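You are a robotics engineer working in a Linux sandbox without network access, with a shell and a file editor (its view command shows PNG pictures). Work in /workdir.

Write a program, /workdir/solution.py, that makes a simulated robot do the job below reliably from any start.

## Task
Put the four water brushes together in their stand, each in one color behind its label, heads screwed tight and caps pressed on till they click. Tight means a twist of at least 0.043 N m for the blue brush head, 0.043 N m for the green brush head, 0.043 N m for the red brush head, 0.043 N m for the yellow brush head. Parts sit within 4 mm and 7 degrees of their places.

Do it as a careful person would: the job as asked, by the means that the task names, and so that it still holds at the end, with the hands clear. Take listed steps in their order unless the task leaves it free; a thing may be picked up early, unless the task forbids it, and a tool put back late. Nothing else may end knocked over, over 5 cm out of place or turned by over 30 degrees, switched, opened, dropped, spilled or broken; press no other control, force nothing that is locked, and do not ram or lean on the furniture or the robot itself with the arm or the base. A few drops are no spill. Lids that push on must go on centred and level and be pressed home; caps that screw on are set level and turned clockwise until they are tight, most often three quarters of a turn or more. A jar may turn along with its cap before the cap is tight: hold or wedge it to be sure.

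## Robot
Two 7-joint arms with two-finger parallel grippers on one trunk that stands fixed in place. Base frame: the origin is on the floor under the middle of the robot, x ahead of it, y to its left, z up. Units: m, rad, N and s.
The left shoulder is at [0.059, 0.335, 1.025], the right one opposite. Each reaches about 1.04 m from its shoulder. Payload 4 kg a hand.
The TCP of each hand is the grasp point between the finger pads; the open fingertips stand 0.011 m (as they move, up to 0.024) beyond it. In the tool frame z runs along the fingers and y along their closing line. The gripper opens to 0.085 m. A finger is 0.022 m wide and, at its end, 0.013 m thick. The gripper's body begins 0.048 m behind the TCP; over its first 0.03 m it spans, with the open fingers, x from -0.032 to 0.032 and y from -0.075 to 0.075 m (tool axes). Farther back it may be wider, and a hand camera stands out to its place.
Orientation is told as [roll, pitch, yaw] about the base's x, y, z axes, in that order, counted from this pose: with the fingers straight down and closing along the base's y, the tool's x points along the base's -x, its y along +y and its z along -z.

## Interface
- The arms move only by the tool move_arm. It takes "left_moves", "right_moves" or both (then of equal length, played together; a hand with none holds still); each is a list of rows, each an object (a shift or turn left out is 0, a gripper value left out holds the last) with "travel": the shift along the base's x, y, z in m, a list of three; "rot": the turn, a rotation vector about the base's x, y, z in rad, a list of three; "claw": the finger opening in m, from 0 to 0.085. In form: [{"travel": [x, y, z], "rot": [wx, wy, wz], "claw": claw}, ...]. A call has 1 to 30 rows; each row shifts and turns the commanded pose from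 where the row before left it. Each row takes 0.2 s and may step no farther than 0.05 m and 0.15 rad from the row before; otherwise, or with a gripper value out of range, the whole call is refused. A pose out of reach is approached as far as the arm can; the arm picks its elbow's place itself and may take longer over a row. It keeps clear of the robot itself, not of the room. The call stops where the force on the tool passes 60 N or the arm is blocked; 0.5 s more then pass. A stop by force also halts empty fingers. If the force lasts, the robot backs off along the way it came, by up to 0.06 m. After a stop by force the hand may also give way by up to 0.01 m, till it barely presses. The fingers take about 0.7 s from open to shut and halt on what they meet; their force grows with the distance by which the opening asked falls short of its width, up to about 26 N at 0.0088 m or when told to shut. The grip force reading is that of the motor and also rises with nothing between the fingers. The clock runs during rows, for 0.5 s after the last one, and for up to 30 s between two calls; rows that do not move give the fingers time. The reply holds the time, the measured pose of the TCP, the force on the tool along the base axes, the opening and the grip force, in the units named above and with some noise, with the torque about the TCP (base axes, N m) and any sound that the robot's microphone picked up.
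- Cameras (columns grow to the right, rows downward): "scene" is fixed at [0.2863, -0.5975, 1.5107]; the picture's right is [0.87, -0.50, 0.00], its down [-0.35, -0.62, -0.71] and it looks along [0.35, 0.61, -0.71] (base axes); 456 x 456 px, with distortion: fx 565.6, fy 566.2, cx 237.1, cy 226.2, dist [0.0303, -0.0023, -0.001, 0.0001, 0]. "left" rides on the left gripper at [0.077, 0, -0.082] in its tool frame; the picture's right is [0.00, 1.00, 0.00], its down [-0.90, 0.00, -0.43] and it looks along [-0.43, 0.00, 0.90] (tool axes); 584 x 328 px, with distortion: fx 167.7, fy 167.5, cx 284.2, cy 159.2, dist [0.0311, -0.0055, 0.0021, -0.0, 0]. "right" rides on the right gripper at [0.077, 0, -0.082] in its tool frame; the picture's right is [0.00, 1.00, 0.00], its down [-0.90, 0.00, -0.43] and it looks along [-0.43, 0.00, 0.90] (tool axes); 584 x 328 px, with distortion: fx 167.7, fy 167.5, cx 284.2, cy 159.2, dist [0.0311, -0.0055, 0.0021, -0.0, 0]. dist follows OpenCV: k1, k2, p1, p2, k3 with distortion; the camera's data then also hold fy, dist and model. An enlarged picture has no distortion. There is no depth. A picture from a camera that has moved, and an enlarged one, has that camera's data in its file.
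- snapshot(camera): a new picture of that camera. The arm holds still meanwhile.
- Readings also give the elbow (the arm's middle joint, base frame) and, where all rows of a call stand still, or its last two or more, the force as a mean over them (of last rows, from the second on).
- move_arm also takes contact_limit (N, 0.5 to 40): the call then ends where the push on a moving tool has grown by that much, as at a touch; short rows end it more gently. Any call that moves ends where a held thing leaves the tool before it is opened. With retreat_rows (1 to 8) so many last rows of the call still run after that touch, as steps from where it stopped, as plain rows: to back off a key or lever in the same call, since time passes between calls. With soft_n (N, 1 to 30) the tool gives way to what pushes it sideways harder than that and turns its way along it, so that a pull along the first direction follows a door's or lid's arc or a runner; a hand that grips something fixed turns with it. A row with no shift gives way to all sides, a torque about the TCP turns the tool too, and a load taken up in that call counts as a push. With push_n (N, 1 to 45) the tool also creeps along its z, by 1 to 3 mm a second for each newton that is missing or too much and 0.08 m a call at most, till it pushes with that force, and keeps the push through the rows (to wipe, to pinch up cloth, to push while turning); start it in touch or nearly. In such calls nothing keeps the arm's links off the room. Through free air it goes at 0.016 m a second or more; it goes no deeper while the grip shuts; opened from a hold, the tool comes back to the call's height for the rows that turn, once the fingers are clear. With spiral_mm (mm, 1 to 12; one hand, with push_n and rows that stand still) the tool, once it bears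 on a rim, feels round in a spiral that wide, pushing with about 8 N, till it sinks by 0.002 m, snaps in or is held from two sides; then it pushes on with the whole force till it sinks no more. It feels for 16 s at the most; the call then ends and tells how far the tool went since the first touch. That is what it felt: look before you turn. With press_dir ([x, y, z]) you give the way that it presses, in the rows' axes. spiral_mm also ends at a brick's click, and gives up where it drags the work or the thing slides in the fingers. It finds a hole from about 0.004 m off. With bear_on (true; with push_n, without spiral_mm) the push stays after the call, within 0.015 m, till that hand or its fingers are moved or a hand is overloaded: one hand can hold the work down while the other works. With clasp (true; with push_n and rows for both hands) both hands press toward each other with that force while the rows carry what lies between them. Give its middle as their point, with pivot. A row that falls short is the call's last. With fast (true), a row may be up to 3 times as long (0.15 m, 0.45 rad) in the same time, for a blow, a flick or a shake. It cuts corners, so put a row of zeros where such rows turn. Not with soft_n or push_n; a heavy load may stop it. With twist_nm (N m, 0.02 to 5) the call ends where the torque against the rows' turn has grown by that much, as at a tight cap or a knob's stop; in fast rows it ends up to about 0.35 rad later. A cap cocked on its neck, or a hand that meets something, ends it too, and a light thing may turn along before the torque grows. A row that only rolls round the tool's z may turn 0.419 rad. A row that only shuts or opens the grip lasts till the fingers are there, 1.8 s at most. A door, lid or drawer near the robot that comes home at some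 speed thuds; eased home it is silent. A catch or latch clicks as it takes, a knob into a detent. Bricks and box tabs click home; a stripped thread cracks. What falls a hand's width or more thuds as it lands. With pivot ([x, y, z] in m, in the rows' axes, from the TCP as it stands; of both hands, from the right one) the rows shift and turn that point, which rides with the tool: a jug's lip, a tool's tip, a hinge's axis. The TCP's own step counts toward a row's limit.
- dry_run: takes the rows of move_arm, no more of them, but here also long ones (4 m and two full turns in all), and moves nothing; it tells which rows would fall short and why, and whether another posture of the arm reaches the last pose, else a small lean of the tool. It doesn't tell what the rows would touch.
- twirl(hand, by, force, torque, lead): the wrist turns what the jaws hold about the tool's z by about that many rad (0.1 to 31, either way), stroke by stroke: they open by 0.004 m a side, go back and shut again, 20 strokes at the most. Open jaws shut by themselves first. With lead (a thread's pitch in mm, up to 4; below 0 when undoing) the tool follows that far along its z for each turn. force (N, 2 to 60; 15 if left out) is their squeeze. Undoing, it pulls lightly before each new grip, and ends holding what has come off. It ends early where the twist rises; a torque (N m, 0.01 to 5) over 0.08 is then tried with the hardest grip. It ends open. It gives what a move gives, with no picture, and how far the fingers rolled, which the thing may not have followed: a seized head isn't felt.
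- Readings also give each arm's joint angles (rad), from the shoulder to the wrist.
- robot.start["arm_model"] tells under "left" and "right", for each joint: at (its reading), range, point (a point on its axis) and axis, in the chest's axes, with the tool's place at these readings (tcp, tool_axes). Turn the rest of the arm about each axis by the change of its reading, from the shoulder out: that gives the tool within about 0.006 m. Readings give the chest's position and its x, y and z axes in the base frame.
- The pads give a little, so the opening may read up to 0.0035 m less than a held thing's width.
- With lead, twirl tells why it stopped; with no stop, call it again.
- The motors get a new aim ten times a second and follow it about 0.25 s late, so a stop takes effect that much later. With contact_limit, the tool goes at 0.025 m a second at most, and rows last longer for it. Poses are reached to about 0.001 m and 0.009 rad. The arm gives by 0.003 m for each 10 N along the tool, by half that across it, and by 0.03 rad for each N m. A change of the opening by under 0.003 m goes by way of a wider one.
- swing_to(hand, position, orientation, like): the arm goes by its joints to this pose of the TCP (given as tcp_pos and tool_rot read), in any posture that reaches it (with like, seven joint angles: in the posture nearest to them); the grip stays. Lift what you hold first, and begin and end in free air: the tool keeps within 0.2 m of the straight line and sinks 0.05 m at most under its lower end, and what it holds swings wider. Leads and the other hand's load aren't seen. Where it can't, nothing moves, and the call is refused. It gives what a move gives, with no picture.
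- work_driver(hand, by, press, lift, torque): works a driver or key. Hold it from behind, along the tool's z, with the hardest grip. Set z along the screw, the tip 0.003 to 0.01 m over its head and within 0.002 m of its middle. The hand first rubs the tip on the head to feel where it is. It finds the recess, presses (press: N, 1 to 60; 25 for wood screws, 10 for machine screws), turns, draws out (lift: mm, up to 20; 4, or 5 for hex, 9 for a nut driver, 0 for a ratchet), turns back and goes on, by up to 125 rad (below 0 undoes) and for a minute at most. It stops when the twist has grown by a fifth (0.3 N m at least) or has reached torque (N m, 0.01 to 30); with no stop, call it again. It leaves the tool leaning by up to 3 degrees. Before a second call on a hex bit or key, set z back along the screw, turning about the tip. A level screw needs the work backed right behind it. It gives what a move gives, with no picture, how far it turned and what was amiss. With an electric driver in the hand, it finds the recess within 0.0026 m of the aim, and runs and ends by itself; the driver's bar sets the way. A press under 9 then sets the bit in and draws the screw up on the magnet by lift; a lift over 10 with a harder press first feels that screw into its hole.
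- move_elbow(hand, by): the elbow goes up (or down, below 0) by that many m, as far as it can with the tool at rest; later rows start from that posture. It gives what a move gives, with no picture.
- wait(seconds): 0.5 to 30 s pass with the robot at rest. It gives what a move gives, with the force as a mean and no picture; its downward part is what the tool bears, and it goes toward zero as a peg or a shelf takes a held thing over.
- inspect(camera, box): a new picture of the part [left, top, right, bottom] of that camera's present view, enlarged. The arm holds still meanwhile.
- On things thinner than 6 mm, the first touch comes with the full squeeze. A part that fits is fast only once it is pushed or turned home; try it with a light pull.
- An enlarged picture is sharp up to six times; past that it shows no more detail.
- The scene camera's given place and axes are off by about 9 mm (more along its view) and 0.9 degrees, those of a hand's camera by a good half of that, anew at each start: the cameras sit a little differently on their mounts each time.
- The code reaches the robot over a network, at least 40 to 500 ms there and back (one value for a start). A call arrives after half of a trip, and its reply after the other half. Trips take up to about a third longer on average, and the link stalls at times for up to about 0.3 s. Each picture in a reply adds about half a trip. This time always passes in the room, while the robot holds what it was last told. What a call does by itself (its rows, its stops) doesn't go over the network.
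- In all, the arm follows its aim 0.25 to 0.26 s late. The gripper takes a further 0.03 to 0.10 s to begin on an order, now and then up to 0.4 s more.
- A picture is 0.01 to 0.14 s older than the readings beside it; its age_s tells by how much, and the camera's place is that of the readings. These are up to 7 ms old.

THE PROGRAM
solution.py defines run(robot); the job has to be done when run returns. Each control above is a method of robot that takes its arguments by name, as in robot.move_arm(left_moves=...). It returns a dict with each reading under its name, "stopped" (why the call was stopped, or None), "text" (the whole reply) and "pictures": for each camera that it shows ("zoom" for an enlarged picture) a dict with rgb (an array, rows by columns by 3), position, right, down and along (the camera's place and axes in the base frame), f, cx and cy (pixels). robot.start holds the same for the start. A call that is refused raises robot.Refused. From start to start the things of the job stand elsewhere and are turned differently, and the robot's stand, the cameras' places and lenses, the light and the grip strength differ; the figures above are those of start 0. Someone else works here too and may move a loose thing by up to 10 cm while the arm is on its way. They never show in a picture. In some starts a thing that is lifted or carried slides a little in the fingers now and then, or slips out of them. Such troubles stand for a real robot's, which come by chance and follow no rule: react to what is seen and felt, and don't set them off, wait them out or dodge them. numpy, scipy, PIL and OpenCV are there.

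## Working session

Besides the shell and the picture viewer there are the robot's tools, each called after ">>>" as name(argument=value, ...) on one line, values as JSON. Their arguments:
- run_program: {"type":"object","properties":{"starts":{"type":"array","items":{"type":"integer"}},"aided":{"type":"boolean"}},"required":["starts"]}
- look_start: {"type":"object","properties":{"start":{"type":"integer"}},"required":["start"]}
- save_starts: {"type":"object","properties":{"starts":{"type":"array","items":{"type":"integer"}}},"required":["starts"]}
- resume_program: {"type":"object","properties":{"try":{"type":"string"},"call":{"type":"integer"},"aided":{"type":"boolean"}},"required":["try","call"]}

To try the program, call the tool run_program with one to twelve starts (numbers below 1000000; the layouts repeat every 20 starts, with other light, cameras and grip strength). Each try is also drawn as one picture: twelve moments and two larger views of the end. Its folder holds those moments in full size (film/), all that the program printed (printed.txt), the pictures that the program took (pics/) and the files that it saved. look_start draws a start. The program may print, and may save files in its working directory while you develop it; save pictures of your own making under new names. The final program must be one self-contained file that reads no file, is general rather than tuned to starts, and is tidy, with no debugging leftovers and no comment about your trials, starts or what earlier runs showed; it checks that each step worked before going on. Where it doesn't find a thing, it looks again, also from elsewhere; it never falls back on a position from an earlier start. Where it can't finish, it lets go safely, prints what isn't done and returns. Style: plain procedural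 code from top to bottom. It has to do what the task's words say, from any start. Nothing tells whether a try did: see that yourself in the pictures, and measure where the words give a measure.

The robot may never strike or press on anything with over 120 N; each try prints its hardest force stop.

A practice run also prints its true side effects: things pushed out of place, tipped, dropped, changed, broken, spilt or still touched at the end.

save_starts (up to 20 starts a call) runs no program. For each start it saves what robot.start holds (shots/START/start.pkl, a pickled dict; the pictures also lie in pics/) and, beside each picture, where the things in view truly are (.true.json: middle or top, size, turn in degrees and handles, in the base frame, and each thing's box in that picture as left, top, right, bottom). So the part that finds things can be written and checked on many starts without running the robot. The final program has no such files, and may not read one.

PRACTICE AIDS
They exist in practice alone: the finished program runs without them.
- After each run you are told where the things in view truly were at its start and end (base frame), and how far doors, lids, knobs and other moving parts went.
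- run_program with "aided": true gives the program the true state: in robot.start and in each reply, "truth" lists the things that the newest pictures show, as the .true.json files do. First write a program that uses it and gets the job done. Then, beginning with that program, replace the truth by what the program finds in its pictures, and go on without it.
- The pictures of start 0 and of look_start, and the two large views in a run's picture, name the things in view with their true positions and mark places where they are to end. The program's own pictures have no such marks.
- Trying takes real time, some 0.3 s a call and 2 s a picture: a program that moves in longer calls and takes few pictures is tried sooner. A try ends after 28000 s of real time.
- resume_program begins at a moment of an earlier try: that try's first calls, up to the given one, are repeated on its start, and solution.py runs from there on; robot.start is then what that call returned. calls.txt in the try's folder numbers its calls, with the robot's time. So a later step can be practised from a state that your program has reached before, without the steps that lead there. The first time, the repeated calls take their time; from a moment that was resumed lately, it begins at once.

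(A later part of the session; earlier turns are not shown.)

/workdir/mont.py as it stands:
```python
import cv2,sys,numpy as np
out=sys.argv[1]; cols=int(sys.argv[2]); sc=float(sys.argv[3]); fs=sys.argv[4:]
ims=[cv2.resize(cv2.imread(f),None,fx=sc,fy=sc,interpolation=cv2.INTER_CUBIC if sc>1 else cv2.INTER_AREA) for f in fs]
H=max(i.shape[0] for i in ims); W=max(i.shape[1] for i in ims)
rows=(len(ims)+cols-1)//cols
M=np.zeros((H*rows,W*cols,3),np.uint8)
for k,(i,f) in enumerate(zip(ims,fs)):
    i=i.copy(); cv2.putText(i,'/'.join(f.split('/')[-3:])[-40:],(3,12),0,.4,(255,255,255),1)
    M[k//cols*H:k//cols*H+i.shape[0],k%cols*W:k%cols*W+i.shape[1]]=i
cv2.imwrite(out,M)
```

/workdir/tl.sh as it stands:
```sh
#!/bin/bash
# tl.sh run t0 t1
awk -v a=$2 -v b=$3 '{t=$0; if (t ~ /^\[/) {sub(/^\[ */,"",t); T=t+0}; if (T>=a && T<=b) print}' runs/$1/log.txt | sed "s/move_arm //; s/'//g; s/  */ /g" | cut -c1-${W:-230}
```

```bash
cd /workdir && ./tl.sh 015_start0 1118 1153 | tail -n 22; echo; ./tl.sh 015_start1 1395 1422 | grep -v "#"; echo; ./tl.sh 015_start1 520 545 | grep -v "#" | tail -n 12; grep -h RAISED runs/015_*/log.txt | cut -c1-150
```

```text
 cap yellow mid [673.3, -160.7, 780.6] axis [0.0, 0.0, 1.0] floor 0.0 score 0.71 true ([0.668, -0.16, 0.789], [0.768, 0.81], 0, -90.0)
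[1140.2] >> yellow cap: the left hand finds no way out
[1140.2] === MOUNT cap yellow 1
[1145.4] 573 swing_to [travel, swing] right 0 {} p [0.644 0.0561 0.9912] yaw 45 tilt 40 F [-0.1, 0.2, -0.3] M [0.04, -0.06, 0.01] w 0.0309 j [0.5, 0.6, -0.0, 1.5, -0.4, 0.4, -2.6] 
[1146.6] 574 wait [check_stack, picture] right 0 {seconds: 0.5} p [0.6439 0.0558 0.9916] yaw 45 tilt 40 F [-0.2, -0.1, 0.3] M [0.0, -0.02, -0.02] w 0.0309 j [0.5, 0.6, -0.0, 1.5, -0.4, 0.4, -2.6] 
[1146.6] 575 inspect [check_stack, picture] right {camera: right, box: [228, 43, 464, 176]} 
[1146.6] VIEW v059_check_stack_right skew [-1.0, -0.2, 0.1]
[1146.6] # fit_stand (0.4s) (True, [0.84], [623.8, 59.4, 802.1], 104.31, [0.624, 0.059, 0.781], 104.0)
[1146.6] # locate (0.4s) (cap, yellow, 1, rel, [-2.0, 2.5, 0.2], lean, [-0.9, -1.2], score 0.01)
[1146.6] # locate (0.3s) (head, yellow, 1, rel, [3.0, -0.7, -3.0], lean, [0.2, 1.6], score 0.72)
[1146.6] >> yellow cap: the left hand finds no way out
[1146.6] === MOUNT cap yellow 2
[1151.1] 576 swing_to [travel, swing] right 0 {} p [0.5455 0.116 1.0551] yaw 60 tilt 30 F [1.0, 0.0, -0.4] M [-0.03, 0.0, 0.02] w 0.0309 j [0.7, 0.5, 0.0, 1.3, -0.3, 0.9, -2.6] 
[1152.3] 577 wait [check_stack, picture] right 0 {seconds: 0.5} p [0.5457 0.116 1.0545] yaw 60 tilt 30 F [0.2, 0.2, 0.7] M [0.02, 0.0, -0.01] w 0.0309 j [0.7, 0.5, 0.0, 1.3, -0.3, 0.9, -2.6] 
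[1152.3] 578 inspect [check_stack, picture] right {camera: right, box: [153, 48, 327, 145]} 
[1152.3] VIEW v060_check_stack_right skew [-1.0, 0.2, -0.0]
[1152.3] # fit_stand (0.3s) (True, [0.84], [624.0, 59.4, 802.1], 104.48, [0.624, 0.059, 0.781], 104.0)
[1152.3] # locate (0.4s) (cap, yellow, 1, rel, [0.4, 0.1, -1.3], lean, [-0.1, 0.2], score 0.01)
[1152.3] # locate (0.4s) (head, yellow, 1, rel, [-0.7, 1.3, 1.8], lean, [-0.5, -0.6], score 0.57)
[1152.3] >> yellow cap: the left hand finds no way out
[1152.3] >> ABORT too many setbacks
[1152.3] cpu 74.709142475

[1395.7] 751 swing_to [travel, swing] right 0 {} p [ 0.4914 -0.1416 1.0267] yaw 60 tilt 40 F [0.3, -0.3, -0.5] M [-0.02, -0.02, -0.03] w 0.0286 j [0.1, 0.2, 0.1, 2.0, -0.9, 0.8, -1.5] [stops so far: 1]
[1396.8] 752 wait [check_stack, picture] right 0 {seconds: 0.5} p [ 0.4915 -0.1417 1.0265] yaw 60 tilt 40 F [-0.5, 0.6, -0.1] M [-0.03, 0.02, -0.02] w 0.0286 j [0.1, 0.2, 0.1, 2.0, -0.9, 0.8, -1.5] [stops so far: 1]
[1396.8] 753 inspect [check_stack, picture] right {camera: right, box: [120, 35, 362, 171]} 
[1396.8] VIEW v095_check_stack_right skew [-0.7, -0.8, 0.0]
[1403.7] 754 swing_to [travel, swing] right 0 {} p [ 0.4842 -0.182 0.9626] yaw -153 tilt -19 F [-0.2, -0.8, 0.2] M [-0.03, 0.02, -0.01] w 0.0286 j [0.3, 0.2, -0.0, 2.0, -0.0, 0.6, 0.2] [stops so far: 1]
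[1409.3] 755 swing_to [travel, swing] right 0 {} p [ 0.5578 -0.1201 1.009 ] yaw -0 tilt 40 F [0.2, 0.8, -0.2] M [-0.01, 0.01, -0.02] w 0.0286 j [0.6, 0.3, -0.1, 1.9, 0.9, 0.5, 1.8] [stops so far: 1]
[1410.4] 756 wait [check_stack, picture] right 0 {seconds: 0.5} p [ 0.5578 -0.12 1.0091] yaw -0 tilt 40 F [0.5, -0.5, -0.2] M [0.02, -0.03, 0.0] w 0.0286 j [0.6, 0.3, -0.1, 1.9, 0.9, 0.5, 1.8] [stops so far: 1]
[1410.4] 757 inspect [check_stack, picture] right {camera: right, box: [239, 54, 452, 174]} 
[1410.4] VIEW v096_check_stack_right skew [-0.7, -0.2, 0.4]
[1414.6] 758 swing_to [travel, swing] right 0 {} p [ 0.6118 -0.0997 1.0088] yaw 15 tilt 40 F [-0.9, -0.4, -0.2] M [-0.01, -0.03, 0.0] w 0.0286 j [0.4, 0.3, -0.0, 1.8, 0.4, 0.3, 2.6] [stops so far: 1]
[1415.7] 759 wait [check_stack, picture] right 0 {seconds: 0.5} p [ 0.6124 -0.0992 1.0085] yaw 15 tilt 40 F [0.3, -0.7, -0.3] M [0.03, 0.01, -0.02] w 0.0286 j [0.4, 0.3, -0.0, 1.8, 0.4, 0.3, 2.6] [stops so far: 1]
[1415.7] 760 inspect [check_stack, picture] right {camera: right, box: [226, 22, 487, 168]} 
[1415.7] VIEW v097_check_stack_right skew [-0.8, -0.9, -0.2]
[1415.7] >> The left hand stays where it is: the left hand finds no way out
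[1421.6] 761 swing_to [travel, swing] right 0 {} p [ 0.4598 -0.3804 0.9795] yaw -120 tilt -0 F [0.3, 0.1, -0.6] M [0.01, 0.03, 0.04] w 0.0286 j [-0.1, 0.3, -0.0, 1.7, -0.0, 1.1, 1.2] [stops so far: 1]
[1421.6] >> All four brushes are together.
[1421.6] cpu 126.276845884

[ 532.0] 285 wait [survey, picture] left 0 {seconds: 0.5} p [0.5842 0.1813 0.954 ] yaw 30 tilt 20 F [0.3, 0.3, -0.2] M [-0.01, -0.06, 0.0] w 0.0329 j [0.4, 0.5, -0.0, 1.6, 0.4, 0.9, 2.0] 
[ 532.0] 286 inspect [survey, picture] left {camera: left, box: [146, 0, 469, 181]} 
[ 532.0] VIEW v050_survey_left skew [-0.4, 0.3, 0.8]
[ 536.5] 287 swing_to [travel, swing] right 0 {} p [ 0.3937 -0.1557 0.9259] yaw -120 tilt -40 F [-0.4, 0.0, 0.2] M [0.01, 0.04, -0.01] w 0.0331 j [-0.0, 0.2, -0.0, 2.4, -1.4, 0.6, 2.3] 
[ 537.6] 288 wait [survey, picture] right 0 {seconds: 0.5} p [ 0.3942 -0.156 0.9257] yaw -120 tilt -40 F [-0.5, -0.4, -0.3] M [0.0, 0.04, -0.02] w 0.0331 j [-0.0, 0.2, -0.0, 2.4, -1.4, 0.6, 2.3] 
[ 537.6] 289 inspect [survey, picture] right {camera: right, box: [198, 43, 484, 204]} 
[ 537.6] VIEW v051_survey_right skew [-0.5, -0.8, 0.4]
[ 540.3] 290 swing_to [travel, swing] right 0 {} p [ 0.5597 -0.3615 0.94 ] yaw -126 tilt -45 F [-0.4, 0.3, -0.4] M [0.01, -0.04, -0.01] w 0.0331 j [-0.5, 0.5, 0.0, 1.9, -1.1, 0.9, 2.2] 
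[ 542.6] 291 swing_to [travel, swing] right 0 {} p [ 0.5003 -0.6598 0.8955] yaw -134 tilt -41 F [0.5, -0.3, -0.1] M [-0.03, 0.02, 0.01] w 0.0331 j [-1.0, 0.8, -0.0, 1.4, -0.7, 1.2, 2.1] STOP stopped (right hand): the arm was block
[ 542.6] >> blue head: stopped (right hand): the arm was blocked (forearm on something outside); the commanded pose is now the measured one
[ 542.6] === MOUNT head blue 2
[ 544.1] 292 [look, travel] right 2 {} p [ 0.5011 -0.6589 0.9324] yaw -134 tilt -40 F [-1.6, 0.0, 0.3] M [-0.04, -0.01, 0.01] w 0.0331 j [-1.0, 0.8, -0.0, 1.3, -0.7, 1.3, 2.1] [the right forearm leant on something, up to 22 N, sto
[ 131.9] 66 move_arm RAISED Setback('it left the fingers') None 0.0
[ 183.0] 93 swing_to RAISED Refused('it found no way there; nothing moved') None [ 26.  35.  -0. 106. 147.  18.  25.]
[1124.6] 583 swing_to RAISED Refused('it found no way there; nothing moved') None [  82.   35.    0.   76.   45.   92. -121.]
[1124.6] 584 swing_to RAISED Refused('it found no way there; nothing moved') None [  80.   44.    0.   66.   40.  101. -128.]
```

```bash
cd /workdir && ls runs/015_start1/v04[4-9]*.png runs/015_start1/v05[0-4]*.png; python mont.py v/a.png 3 0.8 runs/015_start1/v013*.png runs/015_start1/v04[5-9]*.png runs/015_start1/v05[0-5]*.png; W=200 ./tl.sh 015_start1 440 600 | grep -v "swing_to\|wait\|inspect\| p \[" | head -60
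```

```text
runs/015_start1/v044_survey_right.png
runs/015_start1/v045_survey_right.png
runs/015_start1/v046_survey_left.png
runs/015_start1/v047_check_stack_right.png
runs/015_start1/v048_survey_right.png
runs/015_start1/v049_survey_right.png
runs/015_start1/v050_survey_left.png
runs/015_start1/v051_survey_right.png
runs/015_start1/v052_check_stack_right.png
runs/015_start1/v053_survey_right.png
runs/015_start1/v054_survey_right.png
[ 457.3] VIEW v040_check_stack_right skew [-0.4, -0.3, 0.3]
[ 457.3] # fit_stand (0.2s) (True, [0.9], [625.3, -61.6, 802.0], -94.76, [0.625, -0.061, 0.781], -95.0)
[ 457.3] # locate (0.2s) (cap, blue, 1, rel, [0.0, 0.0, 0.0], lean, [0.0, 0.0], score 0.00)
[ 457.3] # locate (0.2s) (head, blue, 1, rel, [0.8, -1.8, -7.8], lean, [-1.1, -0.3], score 0.09)
[ 457.3] # locate (0.2s) (barrel, blue, 1, rel, [-1.1, 1.7, -1.4], lean, [2.7, 0.9], score 0.77)
[ 462.5] VIEW v041_survey_right skew [-0.7, -0.5, 0.3]
[ 462.5] # spot_parts (1.5s) 
 cap yellow mid [626.8, -292.3, 774.2] axis [0.6, -0.8, 0.0] floor 8.0 score 0.72 true ([0.613, -0.273, 0.789], [0.768, 0.81], 0, -90.0)
 cap green mid [611.7, -332.6, 788.5] axis [0.0, 0.0, 1.0] floor 8.0 score 0.69 true ([0.612, -0.333, 0.789], [0.768, 0.81], 0, -90.0)
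[ 468.2] VIEW v042_survey_right skew [-0.4, -0.5, 0.2]
[ 468.2] # spot_parts (3.7s) 
 head yellow mid [524.7, -393.5, 786.5] axis [0.0, 0.0, 1.0] floor 0.0 score 0.60 true ([0.522, -0.392, 0.794], [0.768, 0.821], 0, -90.0)
 cap yellow mid [613.1, -272.4, 788.5] axis [0.0, 0.0, 1.0] floor 8.0 score 0.70 true ([0.613, -0.273, 0.789], [0.768, 0.81], 0, -90.0)
 cap green mid [618.5, -331.7, 780.5] axis [0.0, 0.0, 1.0] floor 0.0 score 0.66 true ([0.612, -0.333, 0.789], [0.768, 0.81], 0, -90.0)
 cap red mid [617.9, -394.0, 780.5] axis [0.0, 0.0, 1.0] floor 0.0 score 0.72 true ([0.612, -0.393, 0.789], [0.768, 0.81], 0, -90.0)
 cap blue mid [598.6, -459.1, 780.5] axis [0.0, 0.0, 1.0] floor 0.0 score 0.76 true ([0.594, -0.455, 0.789], [0.768, 0.81], 0, -18.0)
 head green mid [524.2, -455.6, 786.5] axis [0.0, 0.0, 1.0] floor 0.0 score 0.75 true ([0.522, -0.452, 0.793], [0.768, 0.819], 0, -90.0)
[ 477.2] VIEW v043_survey_left skew [-0.6, 0.4, 0.6]
[ 477.2] # spot_parts (0.9s) 
[ 482.5] VIEW v044_survey_right skew [-0.7, -0.5, 0.3]
[ 482.5] # spot_parts (1.7s) 
 cap yellow mid [623.5, -282.5, 780.7] axis [-0.76, 0.65, 0.0] floor 14.5 score 0.74 true ([0.613, -0.273, 0.789], [0.768, 0.81], 0, -90.0)
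 cap green mid [611.4, -332.0, 788.5] axis [0.0, 0.0, 1.0] floor 8.0 score 0.69 true ([0.612, -0.333, 0.789], [0.768, 0.81], 0, -90.0)
 head red mid [526.8, -278.5, 786.5] axis [0.0, 0.0, 1.0] floor 0.0 score 0.87 true ([0.523, -0.272, 0.795], [0.768, 0.822], 0, -90.0)
[ 492.9] VIEW v045_survey_right skew [-0.6, -0.5, 0.3]
[ 492.9] # spot_parts (2.7s) 
 cap yellow mid [796.0, -764.6, 774.2] axis [-0.98, 0.22, 0.0] floor 8.0 score 0.58 true ([0.613, -0.273, 0.789], [0.768, 0.81], 0, -90.0)
 cap green mid [612.9, -332.7, 788.5] axis [0.0, 0.0, 1.0] floor 8.0 score 0.76 true ([0.612, -0.333, 0.789], [0.768, 0.81], 0, -90.0)
 cap red mid [612.6, -392.7, 788.5] axis [0.0, 0.0, 1.0] floor 8.0 score 0.77 true ([0.612, -0.393, 0.789], [0.768, 0.81], 0, -90.0)
 cap blue mid [594.3, -455.7, 788.5] axis [0.0, 0.0, 1.0] floor 8.0 score 0.71 true ([0.594, -0.455, 0.789], [0.768, 0.81], 0, -18.0)
 head green mid [524.3, -448.6, 786.5] axis [0.0, 0.0, 1.0] floor 0.0 score 0.57 true ([0.522, -0.452, 0.793], [0.768, 0.819], 0, -90.0)
[ 499.8] VIEW v046_survey_left skew [-0.4, 0.3, 0.7]
[ 499.8] # spot_parts (0.0s) 
[ 499.8] >> blue head: it is not to be seen
[ 499.8] === MOUNT head blue 1
[ 510.6] VIEW v047_check_stack_right skew [-0.4, -0.5, 0.0]
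[ 510.6] # fit_stand (0.2s) (True, [0.94], [624.7, -61.6, 802.0], -94.81, [0.625, -0.061, 0.781], -95.0)
[ 510.6] # locate (0.2s) (cap, blue, 1, rel, [1.3, 2.1, 10.0], lean, [0.9, -0.7], score 0.00)
[ 510.6] # locate (0.2s) (head, blue, 1, rel, [1.5, -2.3, -7.8], lean, [-1.3, -0.8], score 0.11)
[ 510.6] # locate (0.2s) (barrel, blue, 1, rel, [-2.0, 2.3, -2.4], lean, [2.4, 1.7], score 0.75)
[ 516.7] VIEW v048_survey_right skew [-0.5, -0.4, 0.4]
[ 516.7] # spot_parts (0.8s) 
[ 524.1] VIEW v049_survey_right skew [-0.3, -0.7, 0.3]
[ 524.1] # spot_parts (3.2s) 
 cap yellow mid [628.6, -247.0, 766.2] axis [0.51, 0.86, 0.0] floor 0.0 score 0.73 true ([0.613, -0.273, 0.789], [0.768, 0.81], 0, -90.0)
 cap green mid [617.0, -327.6, 780.5] axis [0.0, 0.0, 1.0] floor 0.0 score 0.70 true ([0.612, -0.333, 0.789], [0.768, 0.81], 0, -90.0)
 cap red mid [616.6, -389.8, 780.5] axis [0.0, 0.0, 1.0] floor 0.0 score 0.73 true ([0.612, -0.393, 0.789], [0.768, 0.81], 0, -90.0)
 head red mid [524.0, -265.5, 786.5] axis [0.0, 0.0, 1.0] floor 0.0 score 0.66 true ([0.523, -0.272, 0.795], [0.768, 0.822], 0, -90.0)
 cap blue mid [597.7, -455.1, 780.5] axis [0.0, 0.0, 1.0] floor 0.0 score 0.79 true ([0.594, -0.455, 0.789], [0.768, 0.81], 0, -18.0)
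[ 532.0] VIEW v050_survey_left skew [-0.4, 0.3, 0.8]
[ 532.0] # spot_parts (1.0s) 
[ 537.6] VIEW v051_survey_right skew [-0.5, -0.8, 0.4]
[ 537.6] # spot_parts (0.0s) 
[ 542.6] >> blue head: stopped (right hand): the arm was blocked (forearm on something outside); the commanded pose is now the measured one
[ 542.6] === MOUNT head blue 2
[ 553.8] VIEW v052_check_stack_right skew [-0.7, -0.9, -0.1]
[ 553.8] # fit_stand (0.2s) (True, [0.94], [624.7, -61.9, 802.0], -94.82, [0.625, -0.061, 0.781], -95.0)
[ 553.8] # locate (0.2s) (cap, blue, 1, rel, [0.0, 0.0, 0.0], lean, [0.0, 0.0], score 0.00)
[ 553.8] # locate (0.2s) (head, blue, 1, rel, [1.4, -1.2, -8.7], lean, [-0.7, -0.6], score 0.12)
[ 553.8] # locate (0.2s) (barrel, blue, 1, rel, [-0.9, 2.3, -1.6], lean, [2.4, 0.1], score 0.77)
```

View /workdir/v/a.png

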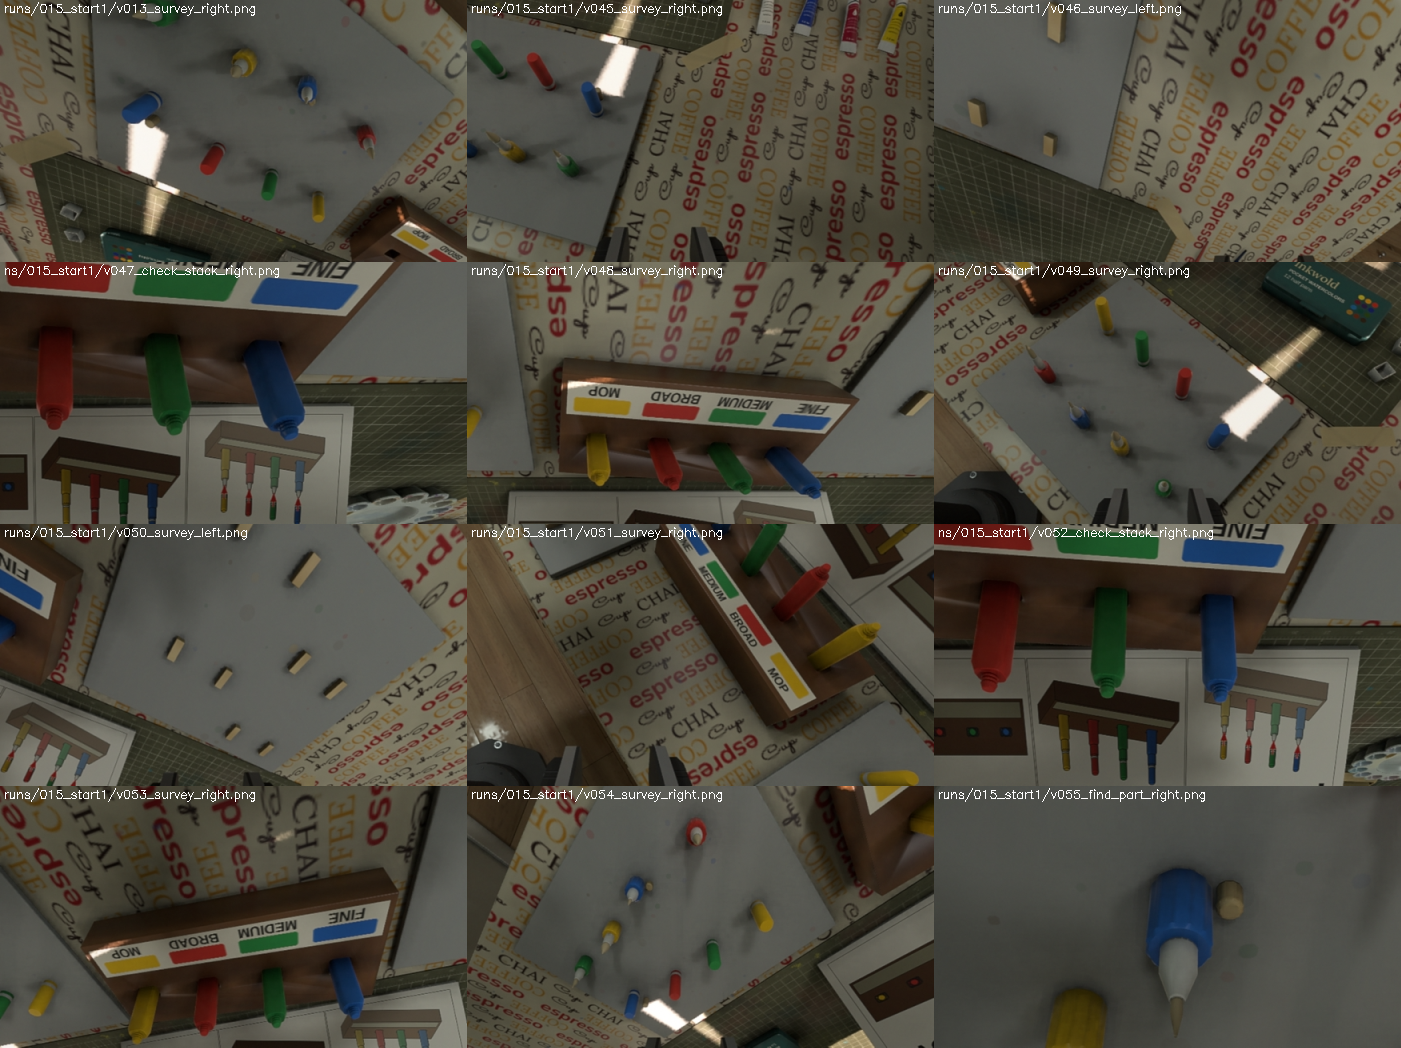

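View /workdir/runs/015_start1/film.png

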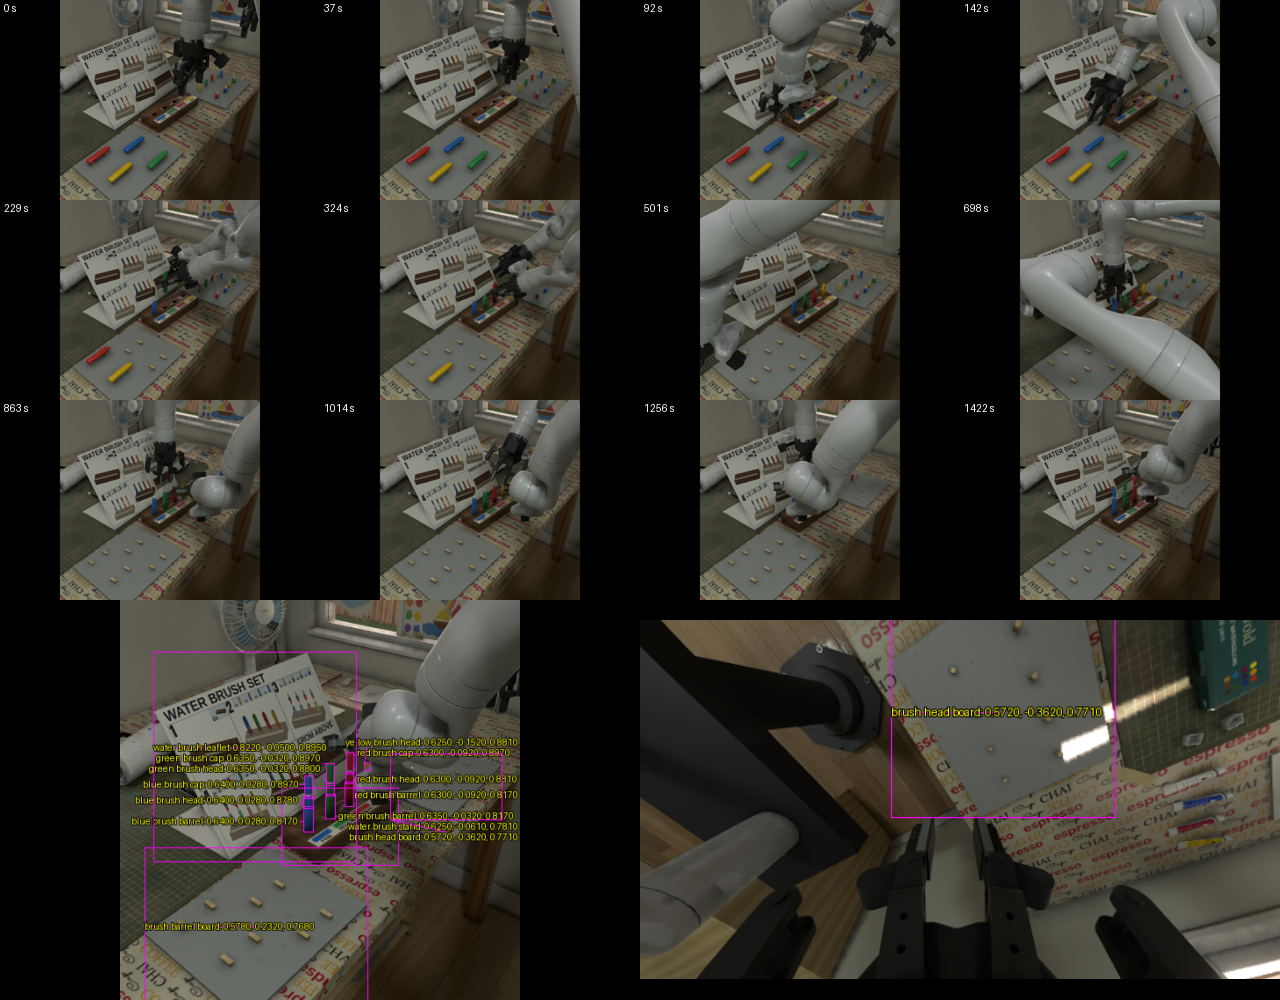

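```bash
cd /workdir && ls && wc -l src/* && cat src/a_base.py
```

```text
__pycache__
build.sh
cal.py
cal2.py
e.py
ed.py
lg.sh
mk.sh
mock.py
mont.py
off.py
pics
plan_test.py
runs
shots
solution.py
src
src_014
start0
tl.sh
v
watch_test.py
xlib.py
  154 src/a_base.py
  231 src/b_motion.py
  354 src/c_vision.py
  538 src/d_task.py
   83 src/dev.py
   27 src/z_collect.py
   54 src/z_swing.py
 1441 total
"""Puts four water brushes together in their stand: all barrels, then all heads, then all caps.

One hand carries a part while the other hand's camera watches from the side. Things are found by
fitting the outlines of their shapes to their colour in the pictures. A pose is a pair
(position, rotation matrix) in the base frame; angles are in degrees.
"""
import itertools

import cv2
import numpy as np
from scipy.ndimage import uniform_filter1d
from scipy.spatial.transform import Rotation

MM = 0.001
AHEAD, ACROSS, UP = np.eye(3)
CORNERS = np.vstack([np.eye(3), -np.eye(3)])
KINDS = ("barrel", "head", "cap")
OTHER = {"left": "right", "right": "left"}
SIDE = {"left": 1, "right": -1}

# Hue, hue tolerance and least saturation of each colour.
COLOURS = {"blue": (212, 24, 0.32), "green": (134, 26, 0.34), "red": (2, 13, 0.45), "yellow": (52, 12, 0.54)}

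# A part is a stack of convex pieces (coloured or not, rings); a ring is (height, half width,
# half depth, corner radius) in mm. A part's origin is the middle of its bottom end.
SHAPES = {
    "barrel": [(True, [(0, 8, 5.5, 2.6), (1.2, 9, 6.5, 3.6), (77, 9, 6.5, 3.6), (82, 7.3, 5.3, 3)]),
               (True, [(82, 3.8, 3.8, 3.8), (87.2, 3.8, 3.8, 3.8), (90, 3, 3, 3)])],
    "head": [(True, [(0, 6.9, 6.9, 6.9), (1.2, 7.9, 7.9, 7.9), (21.5, 7.9, 7.9, 7.9), (22.5, 6.9, 6.9, 6.9)]),
             (False, [(22.5, 4.3, 4.3, 4.3), (30, 4.3, 4.3, 4.3), (38.7, 1.8, 1.8, 1.8)])],
    "cap": [(True, [(0, 6.75, 6.75, 6.75), (4.5, 6.75, 6.75, 6.75)]),
            (False, [(4.5, 6.75, 6.75, 6.75), (8.8, 6.75, 6.75, 6.75)]),
            (True, [(8.8, 6.75, 6.75, 6.75), (40.5, 6.75, 6.75, 6.75), (42, 5.5, 5.5, 5.5)])],
}
LENGTH = {"barrel": 90 * MM, "head": 54 * MM, "cap": 42 * MM}
WIDTH = {"barrel": 18 * MM, "head": 16 * MM, "cap": 13.5 * MM}
COLOUR_MIDDLE = {"barrel": 43 * MM, "head": 11 * MM, "cap": 25 * MM}
FREE_END = {"barrel": 38 * MM, "head": 7.5 * MM, "cap": 17 * MM}

# Heights over the floor of a hole at which a part first meets its place, and at which it is home.
MOUTH = {"barrel": 30.5 * MM, "head": 90 * MM, "cap": 136 * MM}
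SEAT = {"barrel": 0.0, "head": 82 * MM, "cap": 104 * MM}
CAUGHT = {"barrel": 6 * MM, "head": 1.3 * MM, "cap": 20 * MM}
TIGHT = 0.043

# How much wider than a part the fingers open, how high over its place a part is looked at, how far
# the open hand rises to get clear of a part, and the tilts of the tool against a part's axis.
GAP, HOVER, WITHDRAWAL = 15 * MM, 14 * MM, 55 * MM
TILTS = [0] + [sign * tilt for tilt in (8, 15, 22, 30, 38, 47, 55, 65, 75, 90, 105) for sign in (1, -1)]

# The stand's frame has its origin in the middle of its top, x along the row and y toward the holes.
STAND_HEIGHT = 42.5 * MM
SLOTS = np.array([-90, -30, 30, 90]) * MM
LABEL = (24 * MM, 6.5 * MM, 2 * MM)
LABEL_Y, HOLE_Y = -26.7 * MM, 7 * MM
BOARD, RESTS = 8 * MM, 16 * MM

UPPER_ARM, FOREARM, HAND_LENGTH = 0.4208, 0.3143, 0.3095
JOINT_LOW = np.array([-110, 8, 22, -165, 10, -163])
JOINT_HIGH = np.array([110, 110, 141, 165, 112, 163])
CAMERA_PLACE = np.array([0.077, 0.0, -0.082])
CAMERA_AXES = np.array([[0, 1, 0], [-0.9026, 0, -0.4305], [-0.4305, 0, 0.9026]]).T

ROBOT = {}      # the link to the robot and the places of its shoulders
READINGS = {}   # the newest readings
MOUNT = {}      # for each hand, how its camera differs from what is told of it
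LOAD = {}       # for each hand, the part in it
SCENE = {}      # the table's height, the stand's pose and the order of its labels
LOOSE = {}      # by (kind, colour), the parts that were seen lying or standing about
STACKED = {}    # for each colour, how many parts are in the stand
DONE = set()    # the (kind, colour) that were checked to be home


class Setback(Exception):
    """A step did not come out as it should."""


# ---------------------------------------------------------------- geometry

def turn(axis, degrees):
    return Rotation.from_rotvec(np.radians(degrees) * np.asarray(axis, float)).as_matrix()


def rotvec(rotation):
    return Rotation.from_matrix(rotation).as_rotvec()


def unit(vector):
    return vector / np.linalg.norm(vector)


def arccos(cosine):
    return np.degrees(np.arccos(np.clip(cosine, -1, 1)))


def azimuth(vector):
    return np.degrees(np.arctan2(vector[1], vector[0]))


def direction(bearing, elevation=0.0):
    a, e = np.radians([bearing, elevation])
    return np.array([np.cos(e) * np.cos(a), np.cos(e) * np.sin(a), np.sin(e)])


def wrap(degrees, period=360):
    return (degrees + period / 2) % period - period / 2


def attitude(yaw, tilt):
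    """Tool rotation with level jaws; at yaw 0 a positive tilt points the fingers forward."""
    across, fingers = direction(yaw + 90), direction(yaw, tilt - 90)
    return np.column_stack([direction(yaw + 180, -tilt), across, fingers])


def yaw_of(rotation):
    return azimuth(rotation[:, 1]) - 90


def place(pose, points):
    return pose[0] + np.asarray(points) @ pose[1].T


def compose(a, b):
    return place(a, b[0]), a[1] @ b[1]


def inverse(pose):
    return -pose[0] @ pose[1], pose[1].T


def shifted(pose, shift):
    return pose[0] + shift, pose[1]


def ring(height, half_width, half_depth, corner):
    angles = np.radians(np.arange(6, 360, 12))
    rays = np.column_stack([np.cos(angles), np.sin(angles)])
    outline = np.sign(rays) * [half_width - corner, half_depth - corner] + corner * rays
    return np.column_stack([outline, np.full(len(rays), height)])


def body(kind, above=0.0):
    """The pieces of a part, from this height on."""
    return [(coloured, np.maximum(MM * np.vstack([ring(*r) for r in rings]), [-1, -1, above]))
            for coloured, rings in SHAPES[kind]]


def label_body(colour):
    return [(True, ring(0, *LABEL) + [SCENE["slots"][colour], LABEL_Y, 0])]


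def socket(colour, height=0.0):
    """The upright pose at this height over the floor of a colour's hole."""
    return compose(SCENE["stand"], (np.array([SCENE["slots"][colour], HOLE_Y, height - MOUTH["barrel"]]), np.eye(3)))
```

```bash
cd /workdir && cat src/b_motion.py
```

```text
# ---------------------------------------------------------------- the hands and the room they need

def tool_pose(hand):
    rotation = Rotation.from_euler("xyz", READINGS[hand + "_tool_rot"]).as_matrix() @ attitude(0, 0)
    return np.array(READINGS[hand + "_tcp_pos"]), rotation


def hand_boxes(opening):
    """Boxes (lower corner, upper corner) in the tool frame that enclose the hand; the pads come first."""
    half, tip = opening / 2, 0.0237 - 0.0127 * (max(opening, 0) / 0.085) ** 2.3
    finger = np.array([[[-0.011, half, tip - 0.0375], [0.011, half + 0.0075, tip]],
                       [[-0.011, half + 0.005, tip - 0.045], [0.011, half + 0.014, tip - 0.006]],
                       [[-0.0195, half, -0.06], [0.0195, half + 0.034, tip - 0.042]]])
    mirrored = finger.copy()
    mirrored[:, :, 1] = -finger[:, ::-1, 1]
    rest = [[[-0.032, -0.06, -0.078], [0.032, 0.06, -0.048]],
            [[-0.04, -0.06, -0.15], [0.04, 0.06, -0.078]],
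            [[0.058, -0.02, -0.12], [0.108, 0.02, -0.068]],
            [[-0.047, -0.048, -0.22], [0.085, 0.048, -0.15]],
            [[-0.047, -0.047, -0.35], [0.047, 0.047, -0.22]]]
    return np.concatenate([np.stack([finger, mirrored], axis=1).reshape(6, 2, 3), rest])


def bulk(hand):
    """The hand's boxes with one more for the part in it."""
    boxes, part = hand_boxes(READINGS[hand + "_width"]), LOAD[hand]
    if part is None:
        return boxes
    ends = place(part["grip"], [0 * UP, LENGTH[part["kind"]] * UP])
    return np.concatenate([boxes, [[ends.min(axis=0) - 0.007, ends.max(axis=0) + 0.007]]])


def lowest(pose, boxes):
    return pose[0][2] + np.minimum(boxes[:, 0] * pose[1][2], boxes[:, 1] * pose[1][2]).sum(axis=1).min()


def balls_at(points, radius):
    return np.column_stack([points, np.full(len(points), radius)])


def part_balls(kind, pose):
    heights = np.arange(0.006, LENGTH[kind] - 0.002, 0.006)
    radii = np.where((kind == "head") & (heights > 0.025), 0.004, WIDTH[kind] / 2)
    return np.column_stack([place(pose, np.outer(heights, UP)), radii])


def hand_balls(pose):
    """Balls (x, y, z, radius) that fill a hand with narrowly opened fingers."""
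    side = [[0, 0.02, 0.006, 0.019], [0, 0.03, -0.036, 0.03], [0, 0.022, -0.08, 0.046], [0, 0.022, -0.125, 0.048]]
    balls = np.vstack([side, np.multiply(side, [1, -1, 1, 1]), [0.083, 0, -0.094, 0.035], [0.045, 0, -0.185, 0.055],
                       [[0, 0, z, 0.055] for z in np.arange(-0.16, -0.36, -0.04)]])
    return np.column_stack([place(pose, balls[:, :3]), balls[:, 3]])


def obstacles(skip=None):
    """Balls (x, y, z, radius) that fill the stand, the leaflet behind it, the brushes and the loose parts."""
    balls = [np.zeros((1, 4))]
    if "stand" in SCENE:
        top = [(x, y, -0.008) for x in np.linspace(-0.119, 0.119, 21) for y in np.linspace(-0.044, 0.044, 8)]
        balls += [balls_at(place(SCENE["stand"], top), 0.008), SCENE["leaflet"]]
        balls += [part_balls(kind, socket(colour, SEAT[kind]))
                  for colour in COLOURS if colour != skip for kind in KINDS[:STACKED[colour]]]
    balls += [part_balls(part["kind"], part["pose"]) for name, part in LOOSE.items() if name != skip]
    return np.vstack(balls)


def clearance(pose, boxes, balls):
    local = place(inverse(pose), balls[:, :3])[:, None]
    beyond = np.maximum(boxes[:, 0] - local, local - boxes[:, 1])
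    distance = np.linalg.norm(np.maximum(beyond, 0), axis=2) + np.minimum(beyond.max(axis=2), 0)
    return (distance.min(axis=1) - balls[:, 3]).min()


def posture(hand, pose):
    """The angles of the joints 1, 2 and 4 to 7 that reach a pose with the elbow at its highest."""
    wrist = pose[0] - HAND_LENGTH * pose[1][:, 2] - ROBOT[hand + " shoulder"]
    span = np.linalg.norm(wrist)
    lean = arccos(wrist[2] / span) - arccos((span ** 2 + UPPER_ARM ** 2 - FOREARM ** 2) / (2 * span * UPPER_ARM))
    bend = arccos((span ** 2 - UPPER_ARM ** 2 - FOREARM ** 2) / (2 * UPPER_ARM * FOREARM))
    local = attitude(azimuth(wrist), 180 - lean - bend).T @ pose[1]
    return np.array([azimuth(wrist), lean, bend,
                     -azimuth(local[:, 2]), arccos(local[2, 2]), azimuth(local[2])])


def pose_at(hand, joints):
    swivel, lean, bend, roll, pitch, spin = joints
    forearm = attitude(swivel, 180 - lean - bend)
    rotation = forearm @ Rotation.from_euler("ZYZ", [-roll, pitch, 180 - spin], degrees=True).as_matrix()
    arm = UPPER_ARM * direction(swivel, 90 - lean) + FOREARM * forearm[:, 2] + HAND_LENGTH * rotation[:, 2]
    return ROBOT[hand + " shoulder"] + arm, rotation


def joint_angles(hand, joints):
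    """A posture as the seven readings of that arm, in degrees."""
    return np.insert(joints, 2, 0) * np.where(np.arange(7) % 2, 1, -SIDE[hand])


def in_reach(hand, *poses):
    """Whether the arm reaches these poses one after the other."""
    postures = np.array([posture(hand, pose) for pose in poses])
    return ((postures > JOINT_LOW) & (postures < JOINT_HIGH)).all() and (abs(np.diff(postures, axis=0)) < 90).all()


# ---------------------------------------------------------------- moving

def call(control, **arguments):
    """Runs a control of the robot; a part that leaves the fingers is a setback."""
    reply = getattr(ROBOT["link"], control)(**arguments)
    READINGS.update(reply)
    for hand, part in LOAD.items():
        if part is not None and READINGS[hand + "_width"] < WIDTH[part["kind"]] - 7 * MM:
            LOAD[hand] = None
            SCENE["last seen"][part["kind"], part["colour"]] = tool_pose(hand)[0]
            raise Setback("it left the fingers")
    return reply


def play(hand, rows, may_stop=False, **options):
    for first in range(0, len(rows), 30):
        reply = call("move_arm", **{hand + "_moves": rows[first:first + 30]}, **options)
        if reply["stopped"] and not may_stop:
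            raise Setback(reply["stopped"])
        if reply["stopped"]:
            break
    return reply


def rows_through(poses):
    return [{"travel": (b[0] - a[0]).tolist(), "rot": rotvec(b[1] @ a[1].T).tolist()}
            for a, b in zip(poses, poses[1:])]


def line(start, goal, step):
    shift, spin = goal[0] - start[0], rotvec(goal[1] @ start[1].T)
    count = int(max(np.linalg.norm(shift) / step, np.linalg.norm(spin) / 0.14)) + 1
    return [(start[0] + s * shift, Rotation.from_rotvec(s * spin).as_matrix() @ start[1])
            for s in np.linspace(0, 1, count + 1)]


def move_to(hand, goal, step=0.035, **options):
    return play(hand, rows_through(line(tool_pose(hand), goal, step)), **options)


def move_by(hand, shift, step=0.035, **options):
    return move_to(hand, shifted(tool_pose(hand), shift), step, **options)


def set_opening(hand, opening):
    LOAD[hand] = None
    play(hand, [{"claw": opening}], may_stop=True)


def settle(hand, goal, tolerance, tries=6):
    """Creeps up on a pose; the arm overshoots small corrections, so each takes out only a share."""
    for _ in range(tries):
        now = tool_pose(hand)
        miss, spin = goal[0] - now[0], rotvec(goal[1] @ now[1].T)
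        weighted = np.linalg.norm(miss * [1, 1, 0.4])
        askew = np.linalg.norm(spin) > 0.012
        if weighted < tolerance and not askew:
            return
        share = 0.75 if weighted > 1.5 * MM else 0.5
        move_to(hand, (now[0] + share * miss, Rotation.from_rotvec(0.6 * askew * spin).as_matrix() @ now[1]))


def swing(hand, joints):
    """Goes by the joints to a posture nearby; tells whether the arm found a way."""
    position, rotation = pose_at(hand, joints)
    orientation = Rotation.from_matrix(rotation @ attitude(0, 0).T).as_euler("xyz")
    try:
        reply = call("swing_to", hand=hand, position=position.tolist(), orientation=orientation.tolist(),
                     like=np.radians(joint_angles(hand, joints)).tolist())
    except ROBOT["link"].Refused:
        return False
    if reply["stopped"]:
        raise Setback(reply["stopped"])
    return True


def raised(hand, pose, floor, boxes):
    """The pose lifted until all of the hand is over the floor, and drawn into reach."""
    lifted = shifted(pose, max(0, floor - lowest(pose, boxes)) * UP)
    outward = direction(posture(hand, pose)[0])
    choices = (shifted(lifted, step * outward) for step in sorted(np.arange(-15, 16) / 100, key=abs))
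    return next((choice for choice in choices if in_reach(hand, choice)), lifted)


def route(hand, goal, least):
    """The first and last posture of the lowest clear crossing from above the tool to above the goal, or None."""
    start, boxes = tool_pose(hand), bulk(hand)
    balls = np.vstack([obstacles(), hand_balls(tool_pose(OTHER[hand]))])
    for floor in SCENE["table"] + np.arange(least, 0.3, 0.015):
        up, down = raised(hand, start, floor, boxes), raised(hand, goal, floor, boxes)
        first, last = posture(hand, up), posture(hand, down)
        postures = np.linspace(first, last, int(max(abs(last - first) * [1, 1, 1, 0.5, 0.5, 0.2])) + 2)
        crossing = (pose_at(hand, joints) for joints in postures)
        if not all(lowest(pose, boxes) > SCENE["table"] + 0.068 and clearance(pose, boxes, balls) > 0.014
                   for pose in crossing):
            continue
        legs = [[clearance(pose, boxes, balls) for pose in line(end, over, 0.01)]
                for end, over in ((start, up), (goal, down))]
        if in_reach(hand, goal, down) and all(min(leg) > min(leg[0], 0.01) - 0.004 for leg in legs):
            return first, last
    return None


def travel(hand, goal):
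    """Goes up, across and down to the goal; tells whether there was a clear way."""
    usual = joint_angles(hand, posture(hand, tool_pose(hand)))
    twisted = abs(np.degrees(READINGS[hand + "_joint angles"]) - usual)[4:].max() > 90
    crossing = route(hand, goal, 0.25 if twisted else 0.075)
    if crossing is None:
        return False
    first, last = crossing
    up, down = pose_at(hand, first), pose_at(hand, last)
    if np.linalg.norm(up[0] - tool_pose(hand)[0]) > 3 * MM:
        move_to(hand, up)
    stages = np.linspace(first, last, int(max(abs(last - first) / [45, 45, 45, 70, 70, 140])) + 2)
    if not all(swing(hand, joints) for joints in stages[1:]):
        return False
    if np.linalg.norm(down[0] - goal[0]) > 2 * MM:
        play(hand, rows_through(line(down, goal, 0.02)), contact_limit=6)
    return True


def park(hand):
    position = np.array([0.46, 0.38 * SIDE[hand], SCENE["table"] + 0.22])
    if not travel(hand, (position, attitude(120 * SIDE[hand], 0))):
        raise Setback(f"the {hand} hand finds no way out")
```

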